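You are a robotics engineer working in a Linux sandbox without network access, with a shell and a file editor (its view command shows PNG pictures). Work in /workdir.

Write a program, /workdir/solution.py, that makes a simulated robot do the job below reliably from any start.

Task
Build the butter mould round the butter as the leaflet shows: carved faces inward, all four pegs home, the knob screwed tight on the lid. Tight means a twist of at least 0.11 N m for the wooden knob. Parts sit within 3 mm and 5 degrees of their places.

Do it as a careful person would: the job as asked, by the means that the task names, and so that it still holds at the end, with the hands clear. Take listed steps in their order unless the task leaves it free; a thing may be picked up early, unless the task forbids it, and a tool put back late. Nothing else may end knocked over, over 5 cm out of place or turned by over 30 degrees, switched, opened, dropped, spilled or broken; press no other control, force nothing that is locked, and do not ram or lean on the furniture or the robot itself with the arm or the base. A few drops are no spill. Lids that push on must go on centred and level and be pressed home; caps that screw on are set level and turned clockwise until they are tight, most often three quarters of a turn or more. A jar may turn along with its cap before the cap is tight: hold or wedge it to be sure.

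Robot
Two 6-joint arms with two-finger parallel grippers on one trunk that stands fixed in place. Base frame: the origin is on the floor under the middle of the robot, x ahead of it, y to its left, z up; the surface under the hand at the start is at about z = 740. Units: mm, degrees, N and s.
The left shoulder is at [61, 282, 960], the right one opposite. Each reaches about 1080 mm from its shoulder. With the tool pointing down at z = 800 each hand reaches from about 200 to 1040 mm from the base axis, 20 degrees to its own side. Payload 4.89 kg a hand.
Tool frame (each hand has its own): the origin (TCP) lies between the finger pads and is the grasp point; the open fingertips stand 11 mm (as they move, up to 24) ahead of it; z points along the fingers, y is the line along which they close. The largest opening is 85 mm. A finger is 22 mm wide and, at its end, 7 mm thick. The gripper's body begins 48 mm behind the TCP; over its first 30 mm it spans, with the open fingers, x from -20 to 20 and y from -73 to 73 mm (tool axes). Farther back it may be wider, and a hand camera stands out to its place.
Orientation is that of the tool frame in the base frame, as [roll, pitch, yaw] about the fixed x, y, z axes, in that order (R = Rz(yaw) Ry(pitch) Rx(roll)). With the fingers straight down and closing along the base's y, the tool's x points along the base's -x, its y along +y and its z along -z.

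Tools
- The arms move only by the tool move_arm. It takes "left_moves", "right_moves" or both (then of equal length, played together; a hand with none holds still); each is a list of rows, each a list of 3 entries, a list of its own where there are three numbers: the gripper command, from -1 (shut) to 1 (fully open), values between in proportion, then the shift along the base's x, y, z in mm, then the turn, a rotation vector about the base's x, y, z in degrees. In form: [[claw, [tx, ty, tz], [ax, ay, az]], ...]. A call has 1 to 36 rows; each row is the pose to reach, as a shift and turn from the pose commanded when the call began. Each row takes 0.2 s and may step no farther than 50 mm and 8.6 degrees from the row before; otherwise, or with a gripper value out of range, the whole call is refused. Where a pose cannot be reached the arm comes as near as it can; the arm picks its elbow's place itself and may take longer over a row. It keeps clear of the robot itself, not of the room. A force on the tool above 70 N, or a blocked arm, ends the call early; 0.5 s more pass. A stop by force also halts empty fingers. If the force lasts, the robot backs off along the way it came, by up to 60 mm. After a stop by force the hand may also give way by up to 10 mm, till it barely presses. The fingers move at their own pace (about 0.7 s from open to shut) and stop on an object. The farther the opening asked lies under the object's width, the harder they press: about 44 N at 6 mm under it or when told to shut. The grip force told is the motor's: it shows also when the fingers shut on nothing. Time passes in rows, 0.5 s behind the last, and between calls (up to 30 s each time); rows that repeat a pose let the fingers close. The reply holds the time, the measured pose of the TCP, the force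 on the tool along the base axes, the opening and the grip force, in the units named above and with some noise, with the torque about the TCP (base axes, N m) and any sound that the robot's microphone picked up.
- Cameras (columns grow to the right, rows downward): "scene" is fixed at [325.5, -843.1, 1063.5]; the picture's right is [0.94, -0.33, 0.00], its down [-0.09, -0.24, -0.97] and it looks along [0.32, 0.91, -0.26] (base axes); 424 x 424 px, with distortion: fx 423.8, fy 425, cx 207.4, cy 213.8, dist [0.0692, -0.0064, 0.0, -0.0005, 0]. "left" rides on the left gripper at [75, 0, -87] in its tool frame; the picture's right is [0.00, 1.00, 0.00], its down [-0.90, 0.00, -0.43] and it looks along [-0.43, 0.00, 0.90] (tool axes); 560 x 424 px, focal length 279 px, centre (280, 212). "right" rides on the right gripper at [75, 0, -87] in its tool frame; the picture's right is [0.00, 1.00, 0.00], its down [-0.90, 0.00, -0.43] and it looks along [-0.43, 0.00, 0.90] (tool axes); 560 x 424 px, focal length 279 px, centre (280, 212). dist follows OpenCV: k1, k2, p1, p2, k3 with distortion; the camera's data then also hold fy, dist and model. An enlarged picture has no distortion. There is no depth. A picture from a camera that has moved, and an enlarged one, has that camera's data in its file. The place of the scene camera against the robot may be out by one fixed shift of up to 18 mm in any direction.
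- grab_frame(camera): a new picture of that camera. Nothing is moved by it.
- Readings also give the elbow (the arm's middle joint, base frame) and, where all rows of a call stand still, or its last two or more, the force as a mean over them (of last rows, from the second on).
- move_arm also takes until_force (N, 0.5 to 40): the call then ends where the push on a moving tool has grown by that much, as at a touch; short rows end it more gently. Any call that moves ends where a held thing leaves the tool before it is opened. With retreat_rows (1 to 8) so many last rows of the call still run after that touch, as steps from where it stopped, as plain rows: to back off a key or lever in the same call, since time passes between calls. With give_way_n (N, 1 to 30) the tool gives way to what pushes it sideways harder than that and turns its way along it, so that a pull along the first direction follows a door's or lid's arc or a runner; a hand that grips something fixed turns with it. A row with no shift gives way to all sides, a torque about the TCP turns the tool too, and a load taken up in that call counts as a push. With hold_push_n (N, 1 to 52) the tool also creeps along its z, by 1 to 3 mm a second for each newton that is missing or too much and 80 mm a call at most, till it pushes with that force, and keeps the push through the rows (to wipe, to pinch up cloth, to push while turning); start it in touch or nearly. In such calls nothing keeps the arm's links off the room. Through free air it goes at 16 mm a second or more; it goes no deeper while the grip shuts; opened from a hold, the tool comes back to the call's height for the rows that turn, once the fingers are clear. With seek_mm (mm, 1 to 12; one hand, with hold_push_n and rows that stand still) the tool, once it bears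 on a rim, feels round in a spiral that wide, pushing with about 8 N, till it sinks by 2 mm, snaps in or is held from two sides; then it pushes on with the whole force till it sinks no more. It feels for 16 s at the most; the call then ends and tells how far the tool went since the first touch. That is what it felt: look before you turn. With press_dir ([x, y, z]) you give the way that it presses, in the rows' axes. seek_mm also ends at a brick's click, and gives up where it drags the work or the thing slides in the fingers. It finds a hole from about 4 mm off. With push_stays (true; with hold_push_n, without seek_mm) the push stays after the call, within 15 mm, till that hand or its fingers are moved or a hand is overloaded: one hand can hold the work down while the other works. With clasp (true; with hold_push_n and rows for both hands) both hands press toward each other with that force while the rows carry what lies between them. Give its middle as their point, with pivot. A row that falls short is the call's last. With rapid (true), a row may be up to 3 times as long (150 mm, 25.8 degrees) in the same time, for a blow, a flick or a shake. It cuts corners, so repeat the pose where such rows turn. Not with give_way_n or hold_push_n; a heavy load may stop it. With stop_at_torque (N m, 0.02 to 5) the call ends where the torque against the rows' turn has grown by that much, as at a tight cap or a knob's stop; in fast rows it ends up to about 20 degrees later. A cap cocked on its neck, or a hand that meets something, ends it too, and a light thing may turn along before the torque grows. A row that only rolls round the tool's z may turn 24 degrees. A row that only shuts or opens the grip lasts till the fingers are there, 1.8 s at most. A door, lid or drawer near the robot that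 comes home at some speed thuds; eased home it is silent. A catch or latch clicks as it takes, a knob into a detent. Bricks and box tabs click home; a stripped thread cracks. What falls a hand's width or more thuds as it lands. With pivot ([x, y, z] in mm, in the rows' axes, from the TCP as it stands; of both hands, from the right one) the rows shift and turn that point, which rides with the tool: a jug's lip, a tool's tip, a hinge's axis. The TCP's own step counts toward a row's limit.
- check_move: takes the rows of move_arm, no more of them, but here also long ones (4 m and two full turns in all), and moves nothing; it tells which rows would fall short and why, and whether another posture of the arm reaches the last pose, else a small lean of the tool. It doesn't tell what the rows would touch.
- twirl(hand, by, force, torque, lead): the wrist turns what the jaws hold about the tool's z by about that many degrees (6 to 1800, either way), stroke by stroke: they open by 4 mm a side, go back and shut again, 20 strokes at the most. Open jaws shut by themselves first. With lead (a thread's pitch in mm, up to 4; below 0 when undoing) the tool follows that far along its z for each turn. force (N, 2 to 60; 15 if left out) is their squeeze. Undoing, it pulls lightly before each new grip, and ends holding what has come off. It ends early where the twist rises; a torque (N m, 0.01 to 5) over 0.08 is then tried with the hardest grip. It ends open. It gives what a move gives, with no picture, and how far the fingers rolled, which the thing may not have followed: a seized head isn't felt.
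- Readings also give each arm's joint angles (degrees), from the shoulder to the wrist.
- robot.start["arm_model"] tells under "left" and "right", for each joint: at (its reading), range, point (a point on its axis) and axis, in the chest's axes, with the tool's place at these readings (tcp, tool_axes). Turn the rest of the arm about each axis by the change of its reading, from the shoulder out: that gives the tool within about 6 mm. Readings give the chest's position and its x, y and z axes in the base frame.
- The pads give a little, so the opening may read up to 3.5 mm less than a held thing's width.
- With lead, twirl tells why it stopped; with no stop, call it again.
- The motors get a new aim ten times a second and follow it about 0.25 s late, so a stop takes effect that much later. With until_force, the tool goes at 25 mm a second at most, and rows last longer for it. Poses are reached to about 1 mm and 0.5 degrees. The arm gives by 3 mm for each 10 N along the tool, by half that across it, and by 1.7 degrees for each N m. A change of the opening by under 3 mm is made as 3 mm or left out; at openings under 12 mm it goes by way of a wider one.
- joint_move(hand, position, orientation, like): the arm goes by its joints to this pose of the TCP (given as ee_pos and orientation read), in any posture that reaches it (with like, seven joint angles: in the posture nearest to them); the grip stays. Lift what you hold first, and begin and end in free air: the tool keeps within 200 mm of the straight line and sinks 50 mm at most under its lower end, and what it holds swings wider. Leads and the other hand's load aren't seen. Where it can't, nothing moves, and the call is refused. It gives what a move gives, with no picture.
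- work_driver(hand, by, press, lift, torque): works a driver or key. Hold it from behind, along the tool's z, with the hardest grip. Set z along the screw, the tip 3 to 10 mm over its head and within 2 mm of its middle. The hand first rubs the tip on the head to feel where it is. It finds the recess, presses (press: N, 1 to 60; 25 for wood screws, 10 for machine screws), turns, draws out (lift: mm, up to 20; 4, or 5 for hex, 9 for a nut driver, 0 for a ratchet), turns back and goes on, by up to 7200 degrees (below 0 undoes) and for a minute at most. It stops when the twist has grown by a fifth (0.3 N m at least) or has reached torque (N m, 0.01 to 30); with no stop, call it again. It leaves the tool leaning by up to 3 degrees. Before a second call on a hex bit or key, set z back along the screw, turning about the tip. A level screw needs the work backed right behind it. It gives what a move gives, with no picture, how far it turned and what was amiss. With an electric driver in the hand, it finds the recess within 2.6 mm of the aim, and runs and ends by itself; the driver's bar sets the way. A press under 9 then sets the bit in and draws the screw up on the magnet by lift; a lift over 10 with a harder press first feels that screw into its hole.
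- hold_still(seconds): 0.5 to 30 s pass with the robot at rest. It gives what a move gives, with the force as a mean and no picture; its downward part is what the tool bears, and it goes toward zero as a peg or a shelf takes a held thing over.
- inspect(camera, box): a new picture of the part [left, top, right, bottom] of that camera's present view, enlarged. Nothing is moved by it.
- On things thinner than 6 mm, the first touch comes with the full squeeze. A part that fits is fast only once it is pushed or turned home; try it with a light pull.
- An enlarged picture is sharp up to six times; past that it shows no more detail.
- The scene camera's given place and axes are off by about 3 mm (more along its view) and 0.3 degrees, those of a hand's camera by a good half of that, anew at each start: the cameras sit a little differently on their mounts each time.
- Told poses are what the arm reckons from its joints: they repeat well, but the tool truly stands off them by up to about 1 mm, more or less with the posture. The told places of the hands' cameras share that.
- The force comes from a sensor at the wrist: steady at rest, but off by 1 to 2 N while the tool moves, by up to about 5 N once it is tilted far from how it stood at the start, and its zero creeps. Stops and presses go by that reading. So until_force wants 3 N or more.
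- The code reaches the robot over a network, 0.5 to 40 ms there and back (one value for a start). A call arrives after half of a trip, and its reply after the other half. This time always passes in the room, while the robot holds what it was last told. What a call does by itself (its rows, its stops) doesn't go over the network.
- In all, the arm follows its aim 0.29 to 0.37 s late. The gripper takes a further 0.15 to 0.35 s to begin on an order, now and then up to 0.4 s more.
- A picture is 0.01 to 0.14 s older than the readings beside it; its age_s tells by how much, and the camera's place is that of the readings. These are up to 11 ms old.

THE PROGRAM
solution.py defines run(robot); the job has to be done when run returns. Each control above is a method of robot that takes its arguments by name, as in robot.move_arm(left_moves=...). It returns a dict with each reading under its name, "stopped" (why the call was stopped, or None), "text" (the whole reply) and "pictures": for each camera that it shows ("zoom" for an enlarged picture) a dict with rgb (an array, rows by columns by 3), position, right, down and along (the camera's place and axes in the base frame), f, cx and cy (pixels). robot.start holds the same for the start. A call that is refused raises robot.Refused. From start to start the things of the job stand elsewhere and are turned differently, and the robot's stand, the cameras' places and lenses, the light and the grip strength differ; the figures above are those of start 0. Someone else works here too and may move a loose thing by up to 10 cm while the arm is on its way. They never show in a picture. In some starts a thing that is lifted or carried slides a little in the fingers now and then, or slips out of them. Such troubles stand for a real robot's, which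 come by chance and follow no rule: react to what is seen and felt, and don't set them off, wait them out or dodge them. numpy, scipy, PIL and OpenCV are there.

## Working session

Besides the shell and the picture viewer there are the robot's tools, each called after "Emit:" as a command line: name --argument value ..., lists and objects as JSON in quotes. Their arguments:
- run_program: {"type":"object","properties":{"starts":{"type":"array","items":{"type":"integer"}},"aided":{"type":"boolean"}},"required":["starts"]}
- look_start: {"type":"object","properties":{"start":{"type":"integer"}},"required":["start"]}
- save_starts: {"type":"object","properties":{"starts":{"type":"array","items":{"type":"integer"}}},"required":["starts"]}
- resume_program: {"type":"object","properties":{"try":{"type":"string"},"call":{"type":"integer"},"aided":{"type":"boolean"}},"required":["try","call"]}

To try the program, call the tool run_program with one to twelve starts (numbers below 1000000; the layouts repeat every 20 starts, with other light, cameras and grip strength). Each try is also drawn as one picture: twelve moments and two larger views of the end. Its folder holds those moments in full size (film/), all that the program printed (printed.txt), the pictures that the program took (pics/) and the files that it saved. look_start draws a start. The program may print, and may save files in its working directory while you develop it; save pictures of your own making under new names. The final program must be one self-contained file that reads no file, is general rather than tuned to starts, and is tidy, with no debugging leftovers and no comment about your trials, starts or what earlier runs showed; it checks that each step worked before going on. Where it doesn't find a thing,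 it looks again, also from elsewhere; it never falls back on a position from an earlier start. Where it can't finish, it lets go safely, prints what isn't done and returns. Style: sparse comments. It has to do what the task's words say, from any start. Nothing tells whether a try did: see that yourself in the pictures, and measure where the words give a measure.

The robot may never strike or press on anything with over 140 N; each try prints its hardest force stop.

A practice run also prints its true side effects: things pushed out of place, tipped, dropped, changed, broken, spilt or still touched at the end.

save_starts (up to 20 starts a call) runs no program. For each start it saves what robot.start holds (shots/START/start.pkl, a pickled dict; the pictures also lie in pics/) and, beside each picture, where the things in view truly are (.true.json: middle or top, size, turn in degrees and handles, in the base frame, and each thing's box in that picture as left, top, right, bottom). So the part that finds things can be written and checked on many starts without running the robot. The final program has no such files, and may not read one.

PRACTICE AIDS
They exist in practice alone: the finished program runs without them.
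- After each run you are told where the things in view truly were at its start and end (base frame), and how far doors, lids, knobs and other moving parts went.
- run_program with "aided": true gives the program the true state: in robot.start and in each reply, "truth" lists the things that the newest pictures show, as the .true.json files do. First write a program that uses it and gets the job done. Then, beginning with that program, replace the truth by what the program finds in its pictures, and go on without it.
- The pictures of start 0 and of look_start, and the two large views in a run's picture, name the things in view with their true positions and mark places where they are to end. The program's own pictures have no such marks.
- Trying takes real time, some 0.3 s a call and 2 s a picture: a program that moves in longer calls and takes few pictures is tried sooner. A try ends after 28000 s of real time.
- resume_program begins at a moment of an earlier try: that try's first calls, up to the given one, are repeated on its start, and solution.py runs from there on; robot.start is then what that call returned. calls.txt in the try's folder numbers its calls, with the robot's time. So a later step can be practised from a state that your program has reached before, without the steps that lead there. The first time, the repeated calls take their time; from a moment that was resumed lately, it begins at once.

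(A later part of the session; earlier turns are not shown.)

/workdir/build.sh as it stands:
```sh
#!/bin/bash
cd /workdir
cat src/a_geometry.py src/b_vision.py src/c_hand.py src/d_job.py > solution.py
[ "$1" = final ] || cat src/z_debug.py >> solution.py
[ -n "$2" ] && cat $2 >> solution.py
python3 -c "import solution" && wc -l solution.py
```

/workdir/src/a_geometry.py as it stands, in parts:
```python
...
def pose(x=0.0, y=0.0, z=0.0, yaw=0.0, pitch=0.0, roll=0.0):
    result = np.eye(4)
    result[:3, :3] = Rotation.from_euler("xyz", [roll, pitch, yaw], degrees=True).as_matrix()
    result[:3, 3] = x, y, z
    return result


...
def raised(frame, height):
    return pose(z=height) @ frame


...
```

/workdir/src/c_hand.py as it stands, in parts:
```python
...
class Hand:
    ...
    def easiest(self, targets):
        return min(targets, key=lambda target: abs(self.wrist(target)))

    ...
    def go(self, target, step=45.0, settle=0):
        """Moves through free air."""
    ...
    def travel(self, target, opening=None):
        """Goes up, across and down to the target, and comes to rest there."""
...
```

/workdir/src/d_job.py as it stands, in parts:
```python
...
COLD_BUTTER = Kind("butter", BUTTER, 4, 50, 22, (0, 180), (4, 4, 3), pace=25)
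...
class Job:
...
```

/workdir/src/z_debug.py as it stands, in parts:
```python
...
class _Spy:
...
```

Emit:
run_program --starts '[0,1,6,8]' --aided true

```text
start 0: the program ran to its end; ended at 116 s after 84 calls; force stops 0; side effects: bm butter broken; picture: runs/027_start0/film.png
truly, at the start (base frame, mm): marble bed middle [653.0, 62.0, 756.0], turned 68.0 degrees; end board middle [535.0, -211.0, 785.0], turned -21.0 degrees; carved side middle [724.0, 331.0, 785.0], turned -99.0 degrees; end board middle [587.0, -232.0, 785.0], turned -21.0 degrees; carved side middle [780.0, 322.0, 785.0], turned -99.0 degrees; locking peg middle [713.0, -171.0, 785.0], turned -91.0 degrees; locking peg middle [712.0, -219.0, 785.0], turned -91.0 degrees; locking peg middle [711.0, -267.0, 785.0], turned -91.0 degrees; locking peg middle [710.0, -315.0, 785.0], turned -91.0 degrees; cold butter middle [537.0, 343.0, 771.0], turned -115.0 degrees; mould lid middle [452.0, -344.0, 757.0], turned -17.0 degrees; wooden knob middle [843.0, -272.0, 759.0], turned -132.0 degrees; peg block middle [712.0, -243.0, 760.0], turned -91.0 degrees; short draining stand middle [561.0, -221.0, 750.0], turned -111.0 degrees; blue dish middle [537.0, 343.0, 746.0], turned -115.0 degrees; long draining stand middle [752.0, 326.0, 750.0], turned -99.0 degrees
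truly, at the end (base frame, mm): marble bed middle [653.0, 62.0, 756.0], turned 68.0 degrees; end board middle [535.0, -211.0, 785.0], turned -21.0 degrees; carved side middle [724.0, 331.0, 785.0], turned -99.0 degrees; end board middle [587.0, -232.0, 785.0], turned -21.0 degrees; carved side middle [780.0, 322.0, 785.0], turned -99.0 degrees; locking peg middle [713.0, -171.0, 785.0], turned -91.0 degrees; locking peg middle [712.0, -219.0, 785.0], turned -91.0 degrees; locking peg middle [711.0, -267.0, 785.0], turned -91.0 degrees; locking peg middle [710.0, -315.0, 785.0], turned -91.0 degrees; cold butter middle [537.0, 343.0, 771.0], turned -115.0 degrees; mould lid middle [452.0, -344.0, 757.0], turned -17.0 degrees; wooden knob middle [843.0, -272.0, 759.0], turned -132.0 degrees; blue dish middle [537.0, 343.0, 746.0], turned -115.0 degrees; long draining stand middle [752.0, 326.0, 750.0], turned -99.0 degrees; peg block middle [712.0, -243.0, 760.0], turned -91.0 degrees; short draining stand middle [561.0, -221.0, 750.0], turned -111.0 degrees
  view 1 t=0 call 0 left at [ 558.8  290.8 1078.    -0.1    0. ] w 85.2 ff 0.0 f 279
  view 2 t=0 call 0 right at [ 617.6 -328.5 1043.1    0.     0. ] w 85.2 ff 0.0 f 279
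64 47 48.0/8.1 48.4/6.8 53.2/1.6! 47.2/0.0! 47.2/0.0 47.2/0.0 47.2/0.0 47.2/0.0 47.2/0.0 47.2/0.1
57 47 47.2/0.0 47.2/0.2 47.2/0.1 47.2/0.2 47.2/0.0 47.2/0.1 47.2/0.0 47.2/0.0 47.2/0.0 47.2/0.0
64 46.6 46.4/0.0 46.4/0.2 46.4/0.1 46.4/0.0 46.4/0.1 46.4/0.0 46.4/0.0 46.4/0.0 46.4/0.1 46.4/0.0
64 47.4 47.2/0.1 47.2/0.1 47.2/0.0 47.2/0.2 47.2/0.1 47.2/0.0 47.2/0.1 47.2/0.0 47.2/0.0 47.2/0.1

start 1: the program ran to its end; ended at 106 s after 84 calls; force stops 0; side effects: none; picture: runs/027_start1/film.png
truly, at the start (base frame, mm): marble bed middle [517.0, 21.0, 756.0], turned -31.0 degrees; end board middle [442.0, -235.0, 785.0], turned -26.0 degrees; carved side middle [622.0, 318.0, 785.0], turned -103.0 degrees; end board middle [493.0, -259.0, 785.0], turned -26.0 degrees; carved side middle [676.0, 305.0, 785.0], turned -103.0 degrees; locking peg middle [669.0, -195.0, 785.0], turned -98.0 degrees; locking peg middle [663.0, -243.0, 785.0], turned -98.0 degrees; locking peg middle [657.0, -290.0, 785.0], turned -98.0 degrees; locking peg middle [650.0, -338.0, 785.0], turned -98.0 degrees; cold butter middle [440.0, 276.0, 771.0], turned -107.0 degrees; mould lid middle [523.0, -446.0, 757.0], turned 9.0 degrees; wooden knob middle [745.0, -230.0, 759.0], turned 72.0 degrees; peg block middle [660.0, -266.0, 760.0], turned -98.0 degrees; short draining stand middle [467.0, -247.0, 750.0], turned -116.0 degrees; long draining stand middle [649.0, 311.0, 750.0], turned -103.0 degrees; leaflet middle [855.0, 113.0, 873.0], turned -95.0 degrees
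truly, at the end (base frame, mm): marble bed middle [517.0, 21.0, 756.0], turned -31.0 degrees; end board middle [442.0, -235.0, 785.0], turned -26.0 degrees; carved side middle [622.0, 318.0, 785.0], turned -103.0 degrees; end board middle [493.0, -259.0, 785.0], turned -26.0 degrees; carved side middle [676.0, 305.0, 785.0], turned -103.0 degrees; locking peg middle [669.0, -195.0, 785.0], turned -98.0 degrees; locking peg middle [663.0, -243.0, 785.0], turned -98.0 degrees; locking peg middle [657.0, -290.0, 785.0], turned -98.0 degrees; locking peg middle [650.0, -338.0, 785.0], turned -98.0 degrees; cold butter middle [440.0, 276.0, 771.0], turned -107.0 degrees; mould lid middle [523.0, -446.0, 757.0], turned 9.0 degrees; wooden knob middle [745.0, -230.0, 759.0], turned 72.0 degrees; blue dish middle [440.0, 276.0, 746.0], turned -107.0 degrees; long draining stand middle [649.0, 311.0, 750.0], turned -103.0 degrees; peg block middle [660.0, -266.0, 760.0], turned -98.0 degrees; short draining stand middle [467.0, -247.0, 750.0], turned -116.0 degrees
  view 1 t=0 call 0 left at [ 604.3  216.8 1052.1   -0.1    0. ] w 85.3 ff 0.1 f 279
  view 2 t=0 call 0 right at [ 611.5 -279.6 1016.9   -0.1    0. ] w 85.3 ff 0.0 f 279
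64 47 49.1/4.4 49.1/4.1 48.9/3.9 48.9/4.2 48.9/4.0 48.9/3.8 48.9/3.7 48.9/4.6 48.9/3.6 48.9/4.0
57 47 48.9/4.6 48.9/4.3 48.9/3.8 48.9/4.2 48.9/4.5 48.9/4.2 48.9/4.3 48.9/3.9 48.9/4.1 48.9/4.2
64 46.6 48.9/3.8 48.9/4.0 48.9/3.7 48.9/3.6 48.9/4.2 48.9/3.8 48.9/3.7 48.9/4.1 48.9/3.8 48.9/3.8
64 47.4 49.1/3.0 49.1/3.7 49.1/3.9 49.7/2.7 49.1/3.8 49.1/3.7 49.7/2.5 49.1/3.4 49.1/3.9 49.7/2.8

start 6: the program ran to its end; ended at 115 s after 84 calls; force stops 0; side effects: none; picture: runs/027_start6/film.png
truly, at the start (base frame, mm): marble bed middle [580.0, 10.0, 756.0], turned -26.0 degrees; end board middle [531.0, -275.0, 785.0], turned 25.0 degrees; carved side middle [655.0, 279.0, 785.0], turned -97.0 degrees; end board middle [581.0, -251.0, 785.0], turned 25.0 degrees; carved side middle [711.0, 272.0, 785.0], turned -97.0 degrees; locking peg middle [667.0, -194.0, 785.0], turned -87.0 degrees; locking peg middle [669.0, -242.0, 785.0], turned -87.0 degrees; locking peg middle [672.0, -290.0, 785.0], turned -87.0 degrees; locking peg middle [674.0, -338.0, 785.0], turned -87.0 degrees; cold butter middle [486.0, 251.0, 771.0], turned -121.0 degrees; mould lid middle [860.0, -371.0, 757.0], turned -38.0 degrees; wooden knob middle [596.0, -490.0, 759.0], turned 48.0 degrees; peg block middle [670.0, -266.0, 760.0], turned -87.0 degrees; short draining stand middle [556.0, -263.0, 750.0], turned -65.0 degrees; long draining stand middle [683.0, 275.0, 750.0], turned -97.0 degrees; blue dish middle [486.0, 251.0, 746.0], turned -121.0 degrees
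truly, at the end (base frame, mm): marble bed middle [580.0, 10.0, 756.0], turned -26.0 degrees; end board middle [531.0, -275.0, 785.0], turned 25.0 degrees; carved side middle [655.0, 279.0, 785.0], turned -97.0 degrees; end board middle [581.0, -251.0, 785.0], turned 25.0 degrees; carved side middle [711.0, 272.0, 785.0], turned -97.0 degrees; locking peg middle [667.0, -194.0, 785.0], turned -87.0 degrees; locking peg middle [669.0, -242.0, 785.0], turned -87.0 degrees; locking peg middle [672.0, -290.0, 785.0], turned -87.0 degrees; locking peg middle [674.0, -338.0, 785.0], turned -87.0 degrees; cold butter middle [486.0, 252.0, 771.0], turned -121.0 degrees; mould lid middle [860.0, -371.0, 757.0], turned -38.0 degrees; wooden knob middle [596.0, -490.0, 759.0], turned 48.0 degrees; blue dish middle [486.0, 251.0, 746.0], turned -121.0 degrees; long draining stand middle [683.0, 275.0, 750.0], turned -97.0 degrees; peg block middle [670.0, -266.0, 760.0], turned -87.0 degrees; short draining stand middle [556.0, -263.0, 750.0], turned -65.0 degrees
  view 1 t=0 call 0 left at [ 706.8  311.  1027.4   -0.1    0.1] w 85.3 ff 0.1 f 279
  view 2 t=0 call 0 right at [ 628.6 -286.2  997.5    0.     0. ] w 85.3 ff 0.1 f 279
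64 47 49.1/3.1 48.7/3.6 48.7/3.9 48.7/4.0 48.7/4.6 48.7/4.5 48.7/5.0 48.7/4.1 48.7/4.7 48.7/4.6
57 47 48.7/4.9 48.7/4.2 48.7/4.6 48.7/4.6 48.7/4.7 48.7/4.1 48.7/4.5 48.7/4.0 48.7/4.8 48.7/4.6
64 46.6 48.7/4.3 48.7/4.4 48.7/4.8 48.7/3.8 48.7/4.0 48.7/4.2 48.7/4.6 48.7/4.2 48.7/4.5 48.7/4.8
64 47.4 49.1/3.4 49.1/3.9 49.1/3.0 49.1/3.8 49.1/2.6 49.1/3.4 49.1/3.0 49.1/3.9 49.1/2.7 49.1/3.4

start 8: the program ran to its end; ended at 108 s after 84 calls; force stops 0; side effects: bm butter broken; picture: runs/027_start8/film.png
truly, at the start (base frame, mm): marble bed middle [481.0, 9.0, 756.0], turned -37.0 degrees; end board middle [535.0, -260.0, 785.0], turned -2.0 degrees; carved side middle [644.0, 306.0, 785.0], turned -100.0 degrees; end board middle [591.0, -262.0, 785.0], turned -2.0 degrees; carved side middle [699.0, 296.0, 785.0], turned -100.0 degrees; locking peg middle [681.0, -212.0, 785.0], turned -90.0 degrees; locking peg middle [681.0, -260.0, 785.0], turned -90.0 degrees; locking peg middle [681.0, -308.0, 785.0], turned -90.0 degrees; locking peg middle [681.0, -356.0, 785.0], turned -90.0 degrees; cold butter middle [512.0, 298.0, 771.0], turned -95.0 degrees; mould lid middle [394.0, -277.0, 757.0], turned -24.0 degrees; wooden knob middle [798.0, -265.0, 759.0], turned -79.0 degrees; short draining stand middle [563.0, -261.0, 750.0], turned -92.0 degrees; peg block middle [681.0, -284.0, 760.0], turned -90.0 degrees; long draining stand middle [672.0, 301.0, 750.0], turned -100.0 degrees; blue dish middle [512.0, 298.0, 746.0], turned -95.0 degrees
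truly, at the end (base frame, mm): marble bed middle [481.0, 9.0, 756.0], turned -37.0 degrees; end board middle [535.0, -260.0, 785.0], turned -2.0 degrees; carved side middle [644.0, 306.0, 785.0], turned -100.0 degrees; end board middle [591.0, -262.0, 785.0], turned -2.0 degrees; carved side middle [699.0, 296.0, 785.0], turned -100.0 degrees; locking peg middle [681.0, -212.0, 785.0], turned -90.0 degrees; locking peg middle [681.0, -260.0, 785.0], turned -90.0 degrees; locking peg middle [681.0, -308.0, 785.0], turned -90.0 degrees; locking peg middle [681.0, -356.0, 785.0], turned -90.0 degrees; cold butter middle [512.0, 298.0, 771.0], turned -95.0 degrees; mould lid middle [394.0, -277.0, 757.0], turned -24.0 degrees; wooden knob middle [798.0, -265.0, 759.0], turned -79.0 degrees; blue dish middle [512.0, 298.0, 746.0], turned -95.0 degrees; long draining stand middle [672.0, 301.0, 750.0], turned -100.0 degrees; short draining stand middle [563.0, -261.0, 750.0], turned -92.0 degrees; peg block middle [681.0, -284.0, 760.0], turned -90.0 degrees
  view 1 t=0 call 0 left at [652.2 197.1 995.1  -0.    0. ] w 85.3 ff 0.2 f 279
  view 2 t=0 call 0 right at [ 583.  -260.8  999.4   -0.1    0. ] w 85.3 ff 0.1 f 279
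64 47 48.9/5.1 47.2/0.0! 47.2/0.3 47.2/0.1 47.2/0.5 47.2/0.1 47.2/0.1 47.5/0.2 47.5/0.0 47.5/0.0
57 47 47.5/0.0 47.5/0.0 47.5/0.0 47.5/0.0 47.5/0.0 47.5/0.2 47.5/0.1 47.5/0.1 47.5/0.0 47.5/0.1
64 46.6 46.7/1.5 47.2/0.4 47.2/0.3 47.2/0.3 46.7/1.7 46.7/0.6 47.2/1.2 47.2/0.7 46.7/1.7 47.2/0.9
64 47.4 48.1/0.1 48.1/0.0 48.1/0.1 48.1/0.1 48.1/0.1 48.1/0.1 48.1/0.0 48.1/0.0 48.1/0.2 48.1/0.1
```

```bash
cd /workdir; cat > tmp/x1.py <<'EOF'


def run(robot):
    job = Job(_Spy(robot)); hand = job.hands['left']
    t = [t for t in robot.start['truth'] if t['name'] == 'cold butter'][0]
    def row(o, dz=0.0): return [o / 42.5 - 1, [0, 0, dz], [0, 0, 0]]
    st = dict(t=0)
    def mv(*rows):
        r = robot.move_arm(left_moves=list(rows))
        dt = r['t'] - st['t']; st['t'] = r['t']
        st['w'], st['f'] = r['left_grip_width'], r['left_finger_force']
        return (st['w'], st['f'], round(dt, 1), int(bool(r['stopped'])))
    log = dict(strength=mv(row(0)), free=[], trials=[])
    for ask in np.arange(46, 50, 0.4):
        mv(row(64)); log['free'].append((ask, mv(row(ask))))
    at = pose(*t['centre'][:2], 744, t['yaw'])
    target = hand.easiest([at @ g for g in COLD_BUTTER.grasps])
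    hand.travel(raised(target, 60), 64)
    hand.go(target, 15, settle=1)
    c = 50.7
    rng = np.random.default_rng(int(t['centre'][0]))
    for k in range(110):
        d = rng.choice([2.3, 2.7, 3.1, 3.5, 3.9, 4.3, 4.7, 5.1, 5.5])
        mv(row(c + 13))
        res = mv(row(c - d))
        if res[3]: mv(row(c - d))
        log['trials'].append((c, d, res, st['w'], st['f']))
        e = st['w'] + st['f'] / 2.6
        if e < c - 0.8: c = e if st['f'] > 1 else e - 0.5
        if c < 25: break
    mv(row(64))
    pickle.dump(log, open('log.pkl', 'wb'))
EOF
./build.sh debug tmp/x1.py
```

```text
1239 solution.py
```

Emit:
run_program --starts '[0,8,7,4,9,10]' --aided true

```text
start 0: the program ran to its end; ended at 389 s after 257 calls; force stops 0; side effects: bm butter broken; picture: runs/028_start0/film.png
truly, at the start (base frame, mm): marble bed middle [653.0, 62.0, 756.0], turned 68.0 degrees; end board middle [535.0, -211.0, 785.0], turned -21.0 degrees; carved side middle [724.0, 331.0, 785.0], turned -99.0 degrees; end board middle [587.0, -232.0, 785.0], turned -21.0 degrees; carved side middle [780.0, 322.0, 785.0], turned -99.0 degrees; locking peg middle [713.0, -171.0, 785.0], turned -91.0 degrees; locking peg middle [712.0, -219.0, 785.0], turned -91.0 degrees; locking peg middle [711.0, -267.0, 785.0], turned -91.0 degrees; locking peg middle [710.0, -315.0, 785.0], turned -91.0 degrees; cold butter middle [537.0, 343.0, 771.0], turned -115.0 degrees; mould lid middle [452.0, -344.0, 757.0], turned -17.0 degrees; wooden knob middle [843.0, -272.0, 759.0], turned -132.0 degrees; peg block middle [712.0, -243.0, 760.0], turned -91.0 degrees; short draining stand middle [561.0, -221.0, 750.0], turned -111.0 degrees; blue dish middle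 [537.0, 343.0, 746.0], turned -115.0 degrees; long draining stand middle [752.0, 326.0, 750.0], turned -99.0 degrees
truly, at the end (base frame, mm): marble bed middle [653.0, 62.0, 756.0], turned 68.0 degrees; end board middle [535.0, -211.0, 785.0], turned -21.0 degrees; carved side middle [724.0, 331.0, 785.0], turned -99.0 degrees; end board middle [587.0, -232.0, 785.0], turned -21.0 degrees; carved side middle [780.0, 322.0, 785.0], turned -99.0 degrees; locking peg middle [713.0, -171.0, 785.0], turned -91.0 degrees; locking peg middle [712.0, -219.0, 785.0], turned -91.0 degrees; locking peg middle [711.0, -267.0, 785.0], turned -91.0 degrees; locking peg middle [710.0, -315.0, 785.0], turned -91.0 degrees; cold butter middle [535.0, 342.0, 771.0], turned -116.0 degrees; mould lid middle [452.0, -344.0, 757.0], turned -17.0 degrees; wooden knob middle [843.0, -272.0, 759.0], turned -132.0 degrees; blue dish middle [537.0, 343.0, 746.0], turned -115.0 degrees; long draining stand middle [752.0, 326.0, 750.0], turned -99.0 degrees; peg block middle [712.0, -243.0, 760.0], turned -91.0 degrees; short draining stand middle [561.0, -221.0, 750.0], turned -111.0 degrees
  view 1 t=0 call 0 left at [ 558.8  290.8 1078.    -0.1    0. ] w 85.2 ff 0.0 f 279
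  view 2 t=0 call 0 right at [ 617.6 -328.5 1043.1    0.     0. ] w 85.2 ff 0.0 f 279

start 8: the program ran to its end; ended at 321 s after 248 calls; force stops 0; side effects: bm butter broken; picture: runs/028_start8/film.png
truly, at the start (base frame, mm): marble bed middle [481.0, 9.0, 756.0], turned -37.0 degrees; end board middle [535.0, -260.0, 785.0], turned -2.0 degrees; carved side middle [644.0, 306.0, 785.0], turned -100.0 degrees; end board middle [591.0, -262.0, 785.0], turned -2.0 degrees; carved side middle [699.0, 296.0, 785.0], turned -100.0 degrees; locking peg middle [681.0, -212.0, 785.0], turned -90.0 degrees; locking peg middle [681.0, -260.0, 785.0], turned -90.0 degrees; locking peg middle [681.0, -308.0, 785.0], turned -90.0 degrees; locking peg middle [681.0, -356.0, 785.0], turned -90.0 degrees; cold butter middle [512.0, 298.0, 771.0], turned -95.0 degrees; mould lid middle [394.0, -277.0, 757.0], turned -24.0 degrees; wooden knob middle [798.0, -265.0, 759.0], turned -79.0 degrees; short draining stand middle [563.0, -261.0, 750.0], turned -92.0 degrees; peg block middle [681.0, -284.0, 760.0], turned -90.0 degrees; long draining stand middle [672.0, 301.0, 750.0], turned -100.0 degrees; blue dish middle [512.0, 298.0, 746.0], turned -95.0 degrees
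truly, at the end (base frame, mm): marble bed middle [481.0, 9.0, 756.0], turned -37.0 degrees; end board middle [535.0, -260.0, 785.0], turned -2.0 degrees; carved side middle [644.0, 306.0, 785.0], turned -100.0 degrees; end board middle [591.0, -262.0, 785.0], turned -2.0 degrees; carved side middle [699.0, 296.0, 785.0], turned -100.0 degrees; locking peg middle [681.0, -212.0, 785.0], turned -90.0 degrees; locking peg middle [681.0, -260.0, 785.0], turned -90.0 degrees; locking peg middle [681.0, -308.0, 785.0], turned -90.0 degrees; locking peg middle [681.0, -356.0, 785.0], turned -90.0 degrees; cold butter middle [512.0, 298.0, 771.0], turned -95.0 degrees; mould lid middle [394.0, -277.0, 757.0], turned -24.0 degrees; wooden knob middle [798.0, -265.0, 759.0], turned -79.0 degrees; blue dish middle [512.0, 298.0, 746.0], turned -95.0 degrees; long draining stand middle [672.0, 301.0, 750.0], turned -100.0 degrees; short draining stand middle [563.0, -261.0, 750.0], turned -92.0 degrees; peg block middle [681.0, -284.0, 760.0], turned -90.0 degrees
  view 1 t=0 call 0 left at [652.2 197.1 995.1  -0.    0. ] w 85.3 ff 0.2 f 279
  view 2 t=0 call 0 right at [ 583.  -260.8  999.4   -0.1    0. ] w 85.3 ff 0.1 f 279

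start 7: the program ran to its end; ended at 360 s after 250 calls; force stops 0; side effects: bm butter broken; picture: runs/028_start7/film.png
truly, at the start (base frame, mm): marble bed middle [528.0, -32.0, 756.0], turned -174.0 degrees; end board middle [488.0, -270.0, 785.0], turned -13.0 degrees; carved side middle [661.0, 198.0, 785.0], turned -88.0 degrees; end board middle [543.0, -283.0, 785.0], turned -13.0 degrees; carved side middle [717.0, 200.0, 785.0], turned -88.0 degrees; locking peg middle [633.0, -284.0, 785.0], turned -80.0 degrees; locking peg middle [642.0, -331.0, 785.0], turned -80.0 degrees; locking peg middle [650.0, -378.0, 785.0], turned -80.0 degrees; locking peg middle [658.0, -425.0, 785.0], turned -80.0 degrees; cold butter middle [558.0, 223.0, 771.0], turned -90.0 degrees; mould lid middle [778.0, -528.0, 757.0], turned -44.0 degrees; wooden knob middle [806.0, -207.0, 759.0], turned -54.0 degrees; peg block middle [646.0, -355.0, 760.0], turned -80.0 degrees; short draining stand middle [516.0, -276.0, 750.0], turned -103.0 degrees; blue dish middle [558.0, 223.0, 746.0], turned -90.0 degrees; long draining stand middle [689.0, 199.0, 750.0], turned -88.0 degrees
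truly, at the end (base frame, mm): marble bed middle [528.0, -32.0, 756.0], turned -174.0 degrees; end board middle [488.0, -270.0, 785.0], turned -13.0 degrees; carved side middle [661.0, 198.0, 785.0], turned -88.0 degrees; end board middle [543.0, -283.0, 785.0], turned -13.0 degrees; carved side middle [717.0, 200.0, 785.0], turned -88.0 degrees; locking peg middle [633.0, -284.0, 785.0], turned -80.0 degrees; locking peg middle [642.0, -331.0, 785.0], turned -80.0 degrees; locking peg middle [650.0, -378.0, 785.0], turned -80.0 degrees; locking peg middle [658.0, -425.0, 785.0], turned -80.0 degrees; cold butter middle [558.0, 222.0, 771.0], turned -90.0 degrees; mould lid middle [778.0, -528.0, 757.0], turned -44.0 degrees; wooden knob middle [806.0, -207.0, 759.0], turned -54.0 degrees; blue dish middle [559.0, 223.0, 746.0], turned -90.0 degrees; long draining stand middle [689.0, 199.0, 750.0], turned -88.0 degrees; peg block middle [646.0, -355.0, 760.0], turned -80.0 degrees; short draining stand middle [516.0, -276.0, 750.0], turned -103.0 degrees
  view 1 t=0 call 0 left at [ 550.7  101.6 1078.8    0.     0.1] w 85.1 ff 0.1 f 279
  view 2 t=0 call 0 right at [ 616.7 -449.4 1017.9   -0.1    0.1] w 85.1 ff 0.1 f 279

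start 4: the program ran to its end; ended at 353 s after 246 calls; force stops 0; side effects: bm butter broken; picture: runs/028_start4/film.png
truly, at the start (base frame, mm): marble bed middle [553.0, 5.0, 756.0], turned -29.0 degrees; end board middle [442.0, -236.0, 785.0], turned 0.0 degrees; carved side middle [598.0, 272.0, 785.0], turned -110.0 degrees; end board middle [498.0, -236.0, 785.0], turned 0.0 degrees; carved side middle [651.0, 254.0, 785.0], turned -110.0 degrees; locking peg middle [706.0, -183.0, 785.0], turned -88.0 degrees; locking peg middle [707.0, -231.0, 785.0], turned -88.0 degrees; locking peg middle [708.0, -279.0, 785.0], turned -88.0 degrees; locking peg middle [710.0, -327.0, 785.0], turned -88.0 degrees; cold butter middle [409.0, 250.0, 771.0], turned -78.0 degrees; mould lid middle [551.0, -387.0, 757.0], turned -11.0 degrees; wooden knob middle [757.0, -484.0, 759.0], turned 177.0 degrees; short draining stand middle [470.0, -236.0, 750.0], turned -90.0 degrees; peg block middle [708.0, -255.0, 760.0], turned -88.0 degrees; long draining stand middle [625.0, 263.0, 750.0], turned -110.0 degrees; blue dish middle [409.0, 250.0, 746.0], turned -78.0 degrees
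truly, at the end (base frame, mm): marble bed middle [553.0, 5.0, 756.0], turned -29.0 degrees; end board middle [442.0, -236.0, 785.0], turned 0.0 degrees; carved side middle [598.0, 272.0, 785.0], turned -110.0 degrees; end board middle [498.0, -236.0, 785.0], turned 0.0 degrees; carved side middle [651.0, 254.0, 785.0], turned -110.0 degrees; locking peg middle [706.0, -183.0, 785.0], turned -88.0 degrees; locking peg middle [707.0, -231.0, 785.0], turned -88.0 degrees; locking peg middle [708.0, -279.0, 785.0], turned -88.0 degrees; locking peg middle [710.0, -327.0, 785.0], turned -88.0 degrees; cold butter middle [409.0, 251.0, 771.0], turned -78.0 degrees; mould lid middle [551.0, -387.0, 757.0], turned -11.0 degrees; wooden knob middle [757.0, -484.0, 759.0], turned 177.0 degrees; blue dish middle [410.0, 250.0, 746.0], turned -78.0 degrees; long draining stand middle [625.0, 263.0, 750.0], turned -110.0 degrees; short draining stand middle [470.0, -236.0, 750.0], turned -90.0 degrees; peg block middle [708.0, -255.0, 760.0], turned -88.0 degrees
  view 1 t=0 call 0 left at [ 536.9  161.9 1076.4    0.     0. ] w 85.1 ff 0.2 f 279
  view 2 t=0 call 0 right at [ 549.4 -275.9 1002.3   -0.1    0.1] w 85.1 ff 0.1 f 279

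start 9: the program ran to its end; ended at 375 s after 254 calls; force stops 0; side effects: bm butter broken; picture: runs/028_start9/film.png
truly, at the start (base frame, mm): marble bed middle [434.0, 10.0, 756.0], turned 44.0 degrees; end board middle [503.0, -271.0, 785.0], turned 16.0 degrees; carved side middle [613.0, 315.0, 785.0], turned -88.0 degrees; end board middle [557.0, -255.0, 785.0], turned 16.0 degrees; carved side middle [669.0, 317.0, 785.0], turned -88.0 degrees; locking peg middle [641.0, -140.0, 785.0], turned -77.0 degrees; locking peg middle [652.0, -187.0, 785.0], turned -77.0 degrees; locking peg middle [663.0, -234.0, 785.0], turned -77.0 degrees; locking peg middle [674.0, -280.0, 785.0], turned -77.0 degrees; cold butter middle [488.0, 280.0, 771.0], turned -104.0 degrees; mould lid middle [634.0, -463.0, 757.0], turned -122.0 degrees; wooden knob middle [850.0, -396.0, 759.0], turned -132.0 degrees; long draining stand middle [641.0, 316.0, 750.0], turned -88.0 degrees; short draining stand middle [530.0, -263.0, 750.0], turned -74.0 degrees; peg block middle [658.0, -210.0, 760.0], turned -77.0 degrees; blue dish middle [488.0, 280.0, 746.0], turned -104.0 degrees
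truly, at the end (base frame, mm): marble bed middle [434.0, 10.0, 756.0], turned 44.0 degrees; end board middle [503.0, -271.0, 785.0], turned 16.0 degrees; carved side middle [613.0, 315.0, 785.0], turned -88.0 degrees; end board middle [557.0, -255.0, 785.0], turned 16.0 degrees; carved side middle [669.0, 317.0, 785.0], turned -88.0 degrees; locking peg middle [641.0, -140.0, 785.0], turned -77.0 degrees; locking peg middle [652.0, -187.0, 785.0], turned -77.0 degrees; locking peg middle [663.0, -234.0, 785.0], turned -77.0 degrees; locking peg middle [674.0, -280.0, 785.0], turned -77.0 degrees; cold butter middle [485.0, 280.0, 771.0], turned -105.0 degrees; mould lid middle [634.0, -463.0, 757.0], turned -122.0 degrees; wooden knob middle [850.0, -396.0, 759.0], turned -132.0 degrees; blue dish middle [488.0, 280.0, 746.0], turned -104.0 degrees; long draining stand middle [641.0, 316.0, 750.0], turned -88.0 degrees; short draining stand middle [530.0, -263.0, 750.0], turned -74.0 degrees; peg block middle [658.0, -210.0, 760.0], turned -77.0 degrees
  view 1 t=0 call 0 left at [684.1 263.2 992.7   0.    0. ] w 85.3 ff 0.1 f 279
  view 2 t=0 call 0 right at [ 552.9 -221.  1032.5   -0.1    0.1] w 85.3 ff 0.2 f 279

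start 10: the program ran to its end; ended at 350 s after 250 calls; force stops 0; side effects: bm butter broken; picture: runs/028_start10/film.png
truly, at the start (base frame, mm): marble bed middle [544.0, -91.0, 756.0], turned -168.0 degrees; end board middle [487.0, -337.0, 785.0], turned -13.0 degrees; carved side middle [654.0, 197.0, 785.0], turned -77.0 degrees; end board middle [542.0, -350.0, 785.0], turned -13.0 degrees; carved side middle [708.0, 209.0, 785.0], turned -77.0 degrees; locking peg middle [668.0, -248.0, 785.0], turned -96.0 degrees; locking peg middle [663.0, -296.0, 785.0], turned -96.0 degrees; locking peg middle [659.0, -344.0, 785.0], turned -96.0 degrees; locking peg middle [654.0, -392.0, 785.0], turned -96.0 degrees; cold butter middle [448.0, 159.0, 771.0], turned -56.0 degrees; mould lid middle [623.0, -533.0, 757.0], turned 136.0 degrees; wooden knob middle [782.0, -300.0, 759.0], turned 59.0 degrees; short draining stand middle [514.0, -344.0, 750.0], turned -103.0 degrees; peg block middle [661.0, -320.0, 760.0], turned -96.0 degrees; blue dish middle [448.0, 159.0, 746.0], turned -56.0 degrees; long draining stand middle [681.0, 203.0, 750.0], turned -77.0 degrees
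truly, at the end (base frame, mm): marble bed middle [544.0, -91.0, 756.0], turned -168.0 degrees; end board middle [487.0, -337.0, 785.0], turned -13.0 degrees; carved side middle [654.0, 197.0, 785.0], turned -77.0 degrees; end board middle [542.0, -350.0, 785.0], turned -13.0 degrees; carved side middle [708.0, 209.0, 785.0], turned -77.0 degrees; locking peg middle [668.0, -248.0, 785.0], turned -96.0 degrees; locking peg middle [663.0, -296.0, 785.0], turned -96.0 degrees; locking peg middle [659.0, -344.0, 785.0], turned -96.0 degrees; locking peg middle [654.0, -392.0, 785.0], turned -96.0 degrees; cold butter middle [446.0, 161.0, 771.0], turned -56.0 degrees; mould lid middle [623.0, -533.0, 757.0], turned 136.0 degrees; wooden knob middle [782.0, -300.0, 759.0], turned 59.0 degrees; blue dish middle [448.0, 159.0, 746.0], turned -57.0 degrees; long draining stand middle [681.0, 203.0, 750.0], turned -77.0 degrees; short draining stand middle [514.0, -344.0, 750.0], turned -103.0 degrees; peg block middle [661.0, -320.0, 760.0], turned -96.0 degrees
  view 1 t=0 call 0 left at [ 549.2  110.4 1023.    -0.1    0. ] w 85.3 ff 0.0 f 279
  view 2 t=0 call 0 right at [ 563.6 -409.9  995.3    0.     0. ] w 85.3 ff 0.1 f 279
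```

```bash
cd /workdir; cat > tmp/g1.py <<'EOF'
import pickle, sys, numpy as np
for s in (0, 8, 7, 4, 9, 10):
    L = pickle.load(open(f'runs/028_start{s}/log.pkl', 'rb'))
    print('== start', s, 'strength', L['strength'][1], 'free', ' '.join('%.1f>%.1f' % (a, r[0]) for a, r in L['free']))
    T = L['trials']
    print(' '.join('%.1f>%.1f/%.1f/%.1f%s' % (c - d, r[0], r[1], r[2], '!' * r[3]) for c, d, r, w, f in T[:26]), '... c end %.1f' % T[-1][0])
EOF
python3 tmp/g1.py
```

```text
== start 0 strength 35.2 free 46.0>46.0 46.4>46.8 46.8>46.8 47.2>46.8 47.6>48.0 48.0>48.0 48.4>48.8 48.8>48.8 49.2>48.8 49.6>50.0
47.6>48.0/6.4/1.5 47.2>48.4/5.5/1.3 45.6>47.2/11.4/2.0 45.6>47.6/9.8/2.5 47.6>47.6/0.1/2.0! 44.0>44.4/3.5/1.3 40.2>42.4/12.8/2.1 41.8>42.4/1.9/2.3! 40.3>41.2/5.2/1.3 38.3>40.4/11.1/2.0 37.5>40.0/13.7/2.2 39.5>40.8/8.4/1.3 37.5>40.0/16.0/2.2 40.3>42.8/1.5/2.1! 36.5>38.0/6.6/1.3 36.1>38.0/7.6/1.3 34.5>37.2/14.1/2.3 36.9>38.4/5.4/1.3 37.7>38.0/5.6/1.5 36.5>37.6/8.9/1.5 36.1>37.6/9.1/2.2 35.7>37.6/11.0/2.4 36.9>38.0/6.6/2.2! 37.3>38.4/5.1/1.3 34.5>37.2/15.9/2.1 37.3>35.2/32.4/1.3 ... c end 30.8
== start 8 strength 31.4 free 46.0>46.4 46.4>45.9 46.8>47.2 47.2>47.2 47.6>48.1 48.0>48.1 48.4>48.1 48.8>49.1 49.2>49.1 49.6>50.0
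47.2>48.9/5.1/1.2 48.0>48.3/0.1/2.0! 43.1>45.1/5.3/1.2 42.3>44.3/8.6/1.3 42.3>44.8/7.8/1.4 45.5>46.4/2.1/1.2 43.9>45.6/4.9/1.4 44.7>45.6/4.3/1.2 44.7>45.6/4.3/1.2 45.1>44.3/20.4/1.0 42.7>43.5/4.2/1.2 42.0>50.8/1.3/2.2! 38.8>40.8/7.1/1.3 37.6>40.5/9.7/1.2 40.4>41.3/4.4/1.3 38.8>40.8/6.0/1.2 40.0>41.3/4.8/1.2 40.0>41.3/4.0/1.4 37.2>40.0/11.1/1.9 38.8>40.8/6.4/1.2 40.0>41.3/5.0/1.2 38.0>40.5/8.4/1.2 37.6>40.5/10.7/1.2 39.6>41.3/4.6/1.2 37.6>40.5/9.8/1.4 38.8>40.8/7.0/1.2 ... c end 41.3
== start 7 strength 25.7 free 46.0>45.9 46.4>46.9 46.8>46.9 47.2>47.9 47.6>47.9 48.0>47.9 48.4>48.8 48.8>48.8 49.2>50.2 49.6>50.2
46.8>48.8/5.4/1.3 46.4>48.5/5.2/1.5 46.4>48.5/6.2/1.3 48.0>49.2/3.1/1.3 47.6>48.8/4.6/1.3 46.4>48.5/5.4/1.3 47.6>48.8/4.1/1.4 48.0>49.2/4.1/1.5 48.4>48.8/3.9/1.5 47.6>49.2/4.0/1.2 48.4>49.2/4.2/1.5 48.0>49.2/3.5/1.5 46.8>48.8/5.0/1.3 48.0>48.8/4.1/1.2 45.6>47.9/8.3/2.2 45.2>47.5/10.3/1.2 46.0>47.9/7.3/1.5 47.6>49.2/3.7/1.3 46.8>48.8/4.6/1.3 48.0>58.1/0.1/1.8! 45.9>48.5/0.9/1.8! 40.8>43.2/10.7/2.0 42.0>43.9/5.8/1.3 42.0>43.9/6.0/1.2 43.6>45.9/1.9/2.0! 41.8>43.2/3.9/1.3 ... c end 42.1
== start 4 strength 20.2 free 46.0>45.9 46.4>45.9 46.8>47.3 47.2>47.3 47.6>47.9 48.0>47.9 48.4>47.9 48.8>49.3 49.2>49.3 49.6>50.1
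48.0>49.3/3.1/1.2 47.6>48.7/3.9/1.2 46.4>47.9/6.8/1.4 47.2>48.7/4.5/1.2 45.6>47.9/8.6/2.1 48.4>48.7/3.9/1.4 46.0>48.4/7.1/2.1 45.6>47.9/8.5/2.1 46.0>48.4/6.2/1.4 48.0>49.3/2.8/1.5 45.6>47.9/7.1/1.8 48.4>49.3/4.2/1.5 46.0>47.9/6.4/1.9 47.2>48.7/4.3/1.2 46.0>47.9/6.9/1.9 45.2>47.6/8.9/1.8 45.2>47.6/8.7/1.9 46.8>48.7/4.7/1.2 47.2>47.3/0.4/2.5! 41.8>44.8/9.4/1.9 44.6>45.9/3.7/1.4 42.6>45.1/8.5/2.1 41.8>44.8/10.5/2.0 43.4>45.1/6.6/1.8 44.2>45.9/4.1/1.4 42.2>44.8/9.0/2.1 ... c end 46.4
== start 9 strength 21.7 free 46.0>45.9 46.4>46.9 46.8>46.9 47.2>46.9 47.6>47.9 48.0>47.9 48.4>49.0 48.8>49.0 49.2>49.0 49.6>50.0
45.2>47.6/9.5/2.0 48.4>49.0/4.0/1.2 46.8>49.0/4.7/1.2 48.4>49.0/4.2/1.4 48.0>49.3/3.8/1.2 45.2>47.6/9.6/1.8 46.0>47.9/6.8/2.2 46.8>48.3/6.1/1.9 47.6>49.0/3.9/1.5 47.2>49.0/5.0/1.3 46.8>49.0/5.1/1.3 48.4>49.0/4.4/1.4 46.8>49.0/4.5/1.2 45.2>47.9/9.2/2.4 47.2>48.3/6.0/1.5 46.8>47.9/6.7/1.2 47.2>49.0/4.1/1.2 45.6>47.9/8.7/2.1 45.6>47.6/9.5/1.5 47.6>49.3/3.7/1.2 46.8>48.3/7.0/1.9 45.2>47.6/9.6/2.1 46.8>49.0/5.0/1.3 48.0>49.0/4.3/1.3 45.2>47.6/9.0/2.1 46.4>48.3/6.6/2.0 ... c end 44.3
== start 10 strength 34.4 free 46.0>46.1 46.4>46.8 46.8>46.8 47.2>46.8 47.6>47.9 48.0>47.9 48.4>49.0 48.8>49.0 49.2>49.0 49.6>50.0
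46.0>47.9/7.9/1.3 48.4>48.2/5.4/1.3 48.4>49.3/3.5/1.2 48.4>49.3/3.5/1.3 46.0>47.9/7.4/1.2 47.2>48.2/5.9/1.3 46.8>48.2/4.9/2.2! 47.2>48.2/4.9/1.3 45.6>47.5/8.6/1.5 48.0>47.9/0.1/1.9! 42.7>44.3/4.8/1.5 41.0>43.2/11.2/1.9 43.4>44.3/5.0/1.3 43.4>44.3/4.5/1.2 41.4>43.6/8.9/1.3 41.8>43.6/8.4/1.4 40.6>43.2/11.7/1.9 42.2>43.9/7.6/1.2 41.0>43.6/10.7/1.3 42.6>43.9/6.6/1.2 41.4>43.9/7.3/1.5 43.0>44.3/6.0/1.3 42.2>43.9/7.2/1.5 41.0>43.6/9.8/1.3 41.8>43.6/9.4/1.2 41.0>43.2/11.0/2.1 ... c end 39.6
```

```bash
cd /workdir; cat > tmp/g1.py <<'EOF'
import pickle, sys, numpy as np, collections
tot = collections.defaultdict(lambda: [0, 0, []])
for s in (0, 8, 7, 4, 9, 10):
    L = pickle.load(open(f'runs/028_start{s}/log.pkl', 'rb'))
    T = L['trials']
    est = np.array([r[0] + r[1] / 2.8 for c, d, r, w, f in T])
    bad = np.array([bool(r[3]) or r[1] > 17 or r[1] < 0.45 * (d) for c, d, r, w, f in T])
    seg = np.cumsum(np.r_[0, bad[:-1]])
    ev = []
    for k, (c, d, r, w, f) in enumerate(T):
        m = (seg == seg[k]) & ~bad
        cc = 50.7 if seg[k] == 0 else (np.median(est[m]) if m.any() else np.nan)
        if np.isnan(cc): continue
        D = cc - (c - d)
        b = tot[round(D * 2) / 2]; b[0] += 1; b[1] += bad[k]
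        if not bad[k]: b[2].append(r[1])
        else: ev.append('%.1f(%.1f/%.1f%s)' % (D, r[0], r[1], '!' * r[3]))
    print(s, L['strength'][1], len(T), *ev)
for D in sorted(tot): b = tot[D]; print(D, b[0], b[1], np.round(np.percentile(b[2], [0, 50, 100]), 1) if b[2] else '')
EOF
python3 tmp/g1.py
```

```text
0 35.2 110 3.1(47.6/0.1!) 4.5(42.4/1.9!) 4.0(42.8/1.5!) 3.9(38.0/6.6!) 4.3(35.2/32.4) 4.1(43.2/0.8!) 4.7(39.6/1.8!) 3.3(36.4/0.2!) 3.9(31.6/4.2!) 7.8(29.6/20.0) 6.6(30.0/18.0) 3.3(39.2/1.6!) 5.1(39.6/0.1!) 4.9(38.0/0.0!) 7.7(28.0/19.8) 5.7(28.0/17.7) 6.7(28.0/17.1)
8 31.4 110 2.7(48.3/0.1!) 2.0(44.3/20.4) 3.0(50.8/1.3!) 3.1(50.5/0.0!)
7 25.7 110 2.7(58.1/0.1!) 2.4(45.9/1.9!) 2.8(43.9/5.8!) 3.8(39.9/25.4!)
4 20.2 110 3.5(47.3/0.4!)
9 21.7 110 2.7(48.3/0.9!) 3.0(48.3/0.0) 3.5(45.2/2.4!) 2.7(44.9/3.3!) 3.1(43.9/2.7!) 2.8(52.4/1.5!) 2.8(44.5/1.6!) 1.9(46.9/1.9!) 1.9(50.0/1.8!) 2.7(43.9/3.8!)
10 34.4 110 3.9(48.2/4.9!) 2.3(47.9/0.1!) 3.2(52.9/1.7!) 4.2(40.0/0.1!) 3.4(37.1/9.7!)
1.5 2 0 [2.  2.  2.1]
2.0 9 3 [2.1 3.  4.3]
2.5 44 7 [2.  3.9 5.4]
3.0 56 9 [3.  4.4 8.8]
3.5 79 5 [3.1 4.8 8.3]
4.0 95 7 [3.4 5.7 8. ]
4.5 92 3 [ 5.1  7.  10. ]
5.0 94 2 [ 6.1  8.4 11.4]
5.5 82 1 [ 6.5  9.6 16.8]
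6.0 57 0 [ 7.4 11.1 16.4]
6.5 30 2 [ 8.  11.4 15.9]
7.0 6 0 [13.7 14.9 16. ]
7.5 5 1 [14.7 15.2 16.5]
8.0 4 1 [14.1 15.8 15.9]
```

```bash
cd /workdir; cat > tmp/g2.py <<'EOF'
import pickle, sys, numpy as np
import cv2
img = np.full((900, 1320, 3), 255, np.uint8)
for i, s in enumerate((0, 8, 7, 4, 9, 10)):
    T = pickle.load(open(f'runs/028_start{s}/log.pkl', 'rb'))['trials']
    x0, y0 = (i % 2) * 660, (i // 2) * 300
    for c in range(30, 53, 2):
        y = y0 + int((52 - c) * 12) + 10
        cv2.line(img, (x0 + 20, y), (x0 + 650, y), (225, 225, 225)); cv2.putText(img, str(c), (x0, y + 4), 0, 0.35, (0, 0, 0))
    for k, (c, d, r, w, f) in enumerate(T):
        e = r[0] + r[1] / 3.0
        col = (0, 0, 255) if r[3] else ((255, 0, 0) if r[1] < 9 else (0, 160, 0))
        p = (x0 + 25 + int(k * 5.6), y0 + 10 + int((52 - e) * 12))
        cv2.circle(img, p, 2, col, -1)
        if r[1] >= 12: cv2.putText(img, '%d' % r[1], (p[0] - 6, p[1] - 5), 0, 0.3, (0, 0, 0))
    cv2.putText(img, str(s), (x0 + 600, y0 + 20), 0, 0.6, (0, 0, 0))
cv2.imwrite('tmp/o.png', img)
EOF
python3 tmp/g2.py
```

```text
(no output)
```

View /workdir/tmp/o.png

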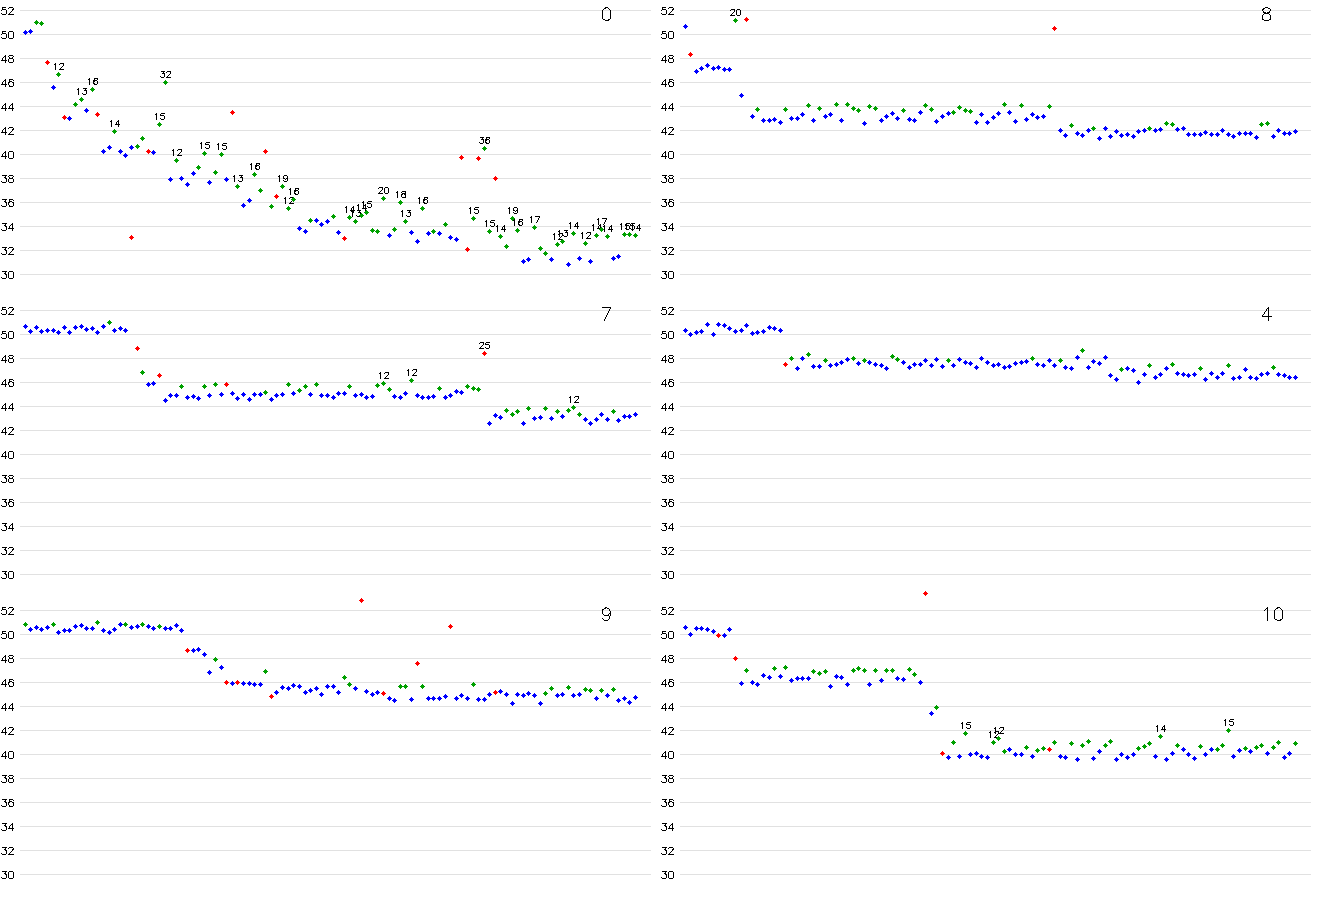

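```bash
cd /workdir; cat > tmp/x1.py <<'EOF'


def run(robot):
    job = Job(_Spy(robot)); hand = job.hands['left']
    t = [t for t in robot.start['truth'] if t['name'] == 'cold butter'][0]
    def row(o, dz=0.0): return [o / 42.5 - 1, [0, 0, dz], [0, 0, 0]]
    def mv(*rows):
        r = robot.move_arm(left_moves=list(rows))
        return '%.1f/%.1f%s' % (r['left_grip_width'], r['left_finger_force'], '!' if r['stopped'] else '')
    at = pose(*t['centre'][:2], 744, t['yaw'])
    target = hand.easiest([at @ g for g in COLD_BUTTER.grasps])
    hand.travel(raised(target, 60), 64)
    hand.go(target, 15, settle=1)
    out = [mv(row(45.2)), mv(row(45.2, 15), row(45.2, 40))]
    r = robot.hold_still(seconds=20); out.append('%.1f/%.1f' % (r['left_grip_width'], r['left_finger_force']))
    out.append(mv(row(45.2, -20), row(45.2, -35), row(45.2, -40)))
    print(*out); out = []
    for k in range(25):
        mv(row(64)); out.append(mv(row(45.2)))
    print(*out)
    mv(row(64)); print(mv(row(50.4)))
    mv(row(64))
EOF
./build.sh debug tmp/x1.py
```

```text
1229 solution.py
```

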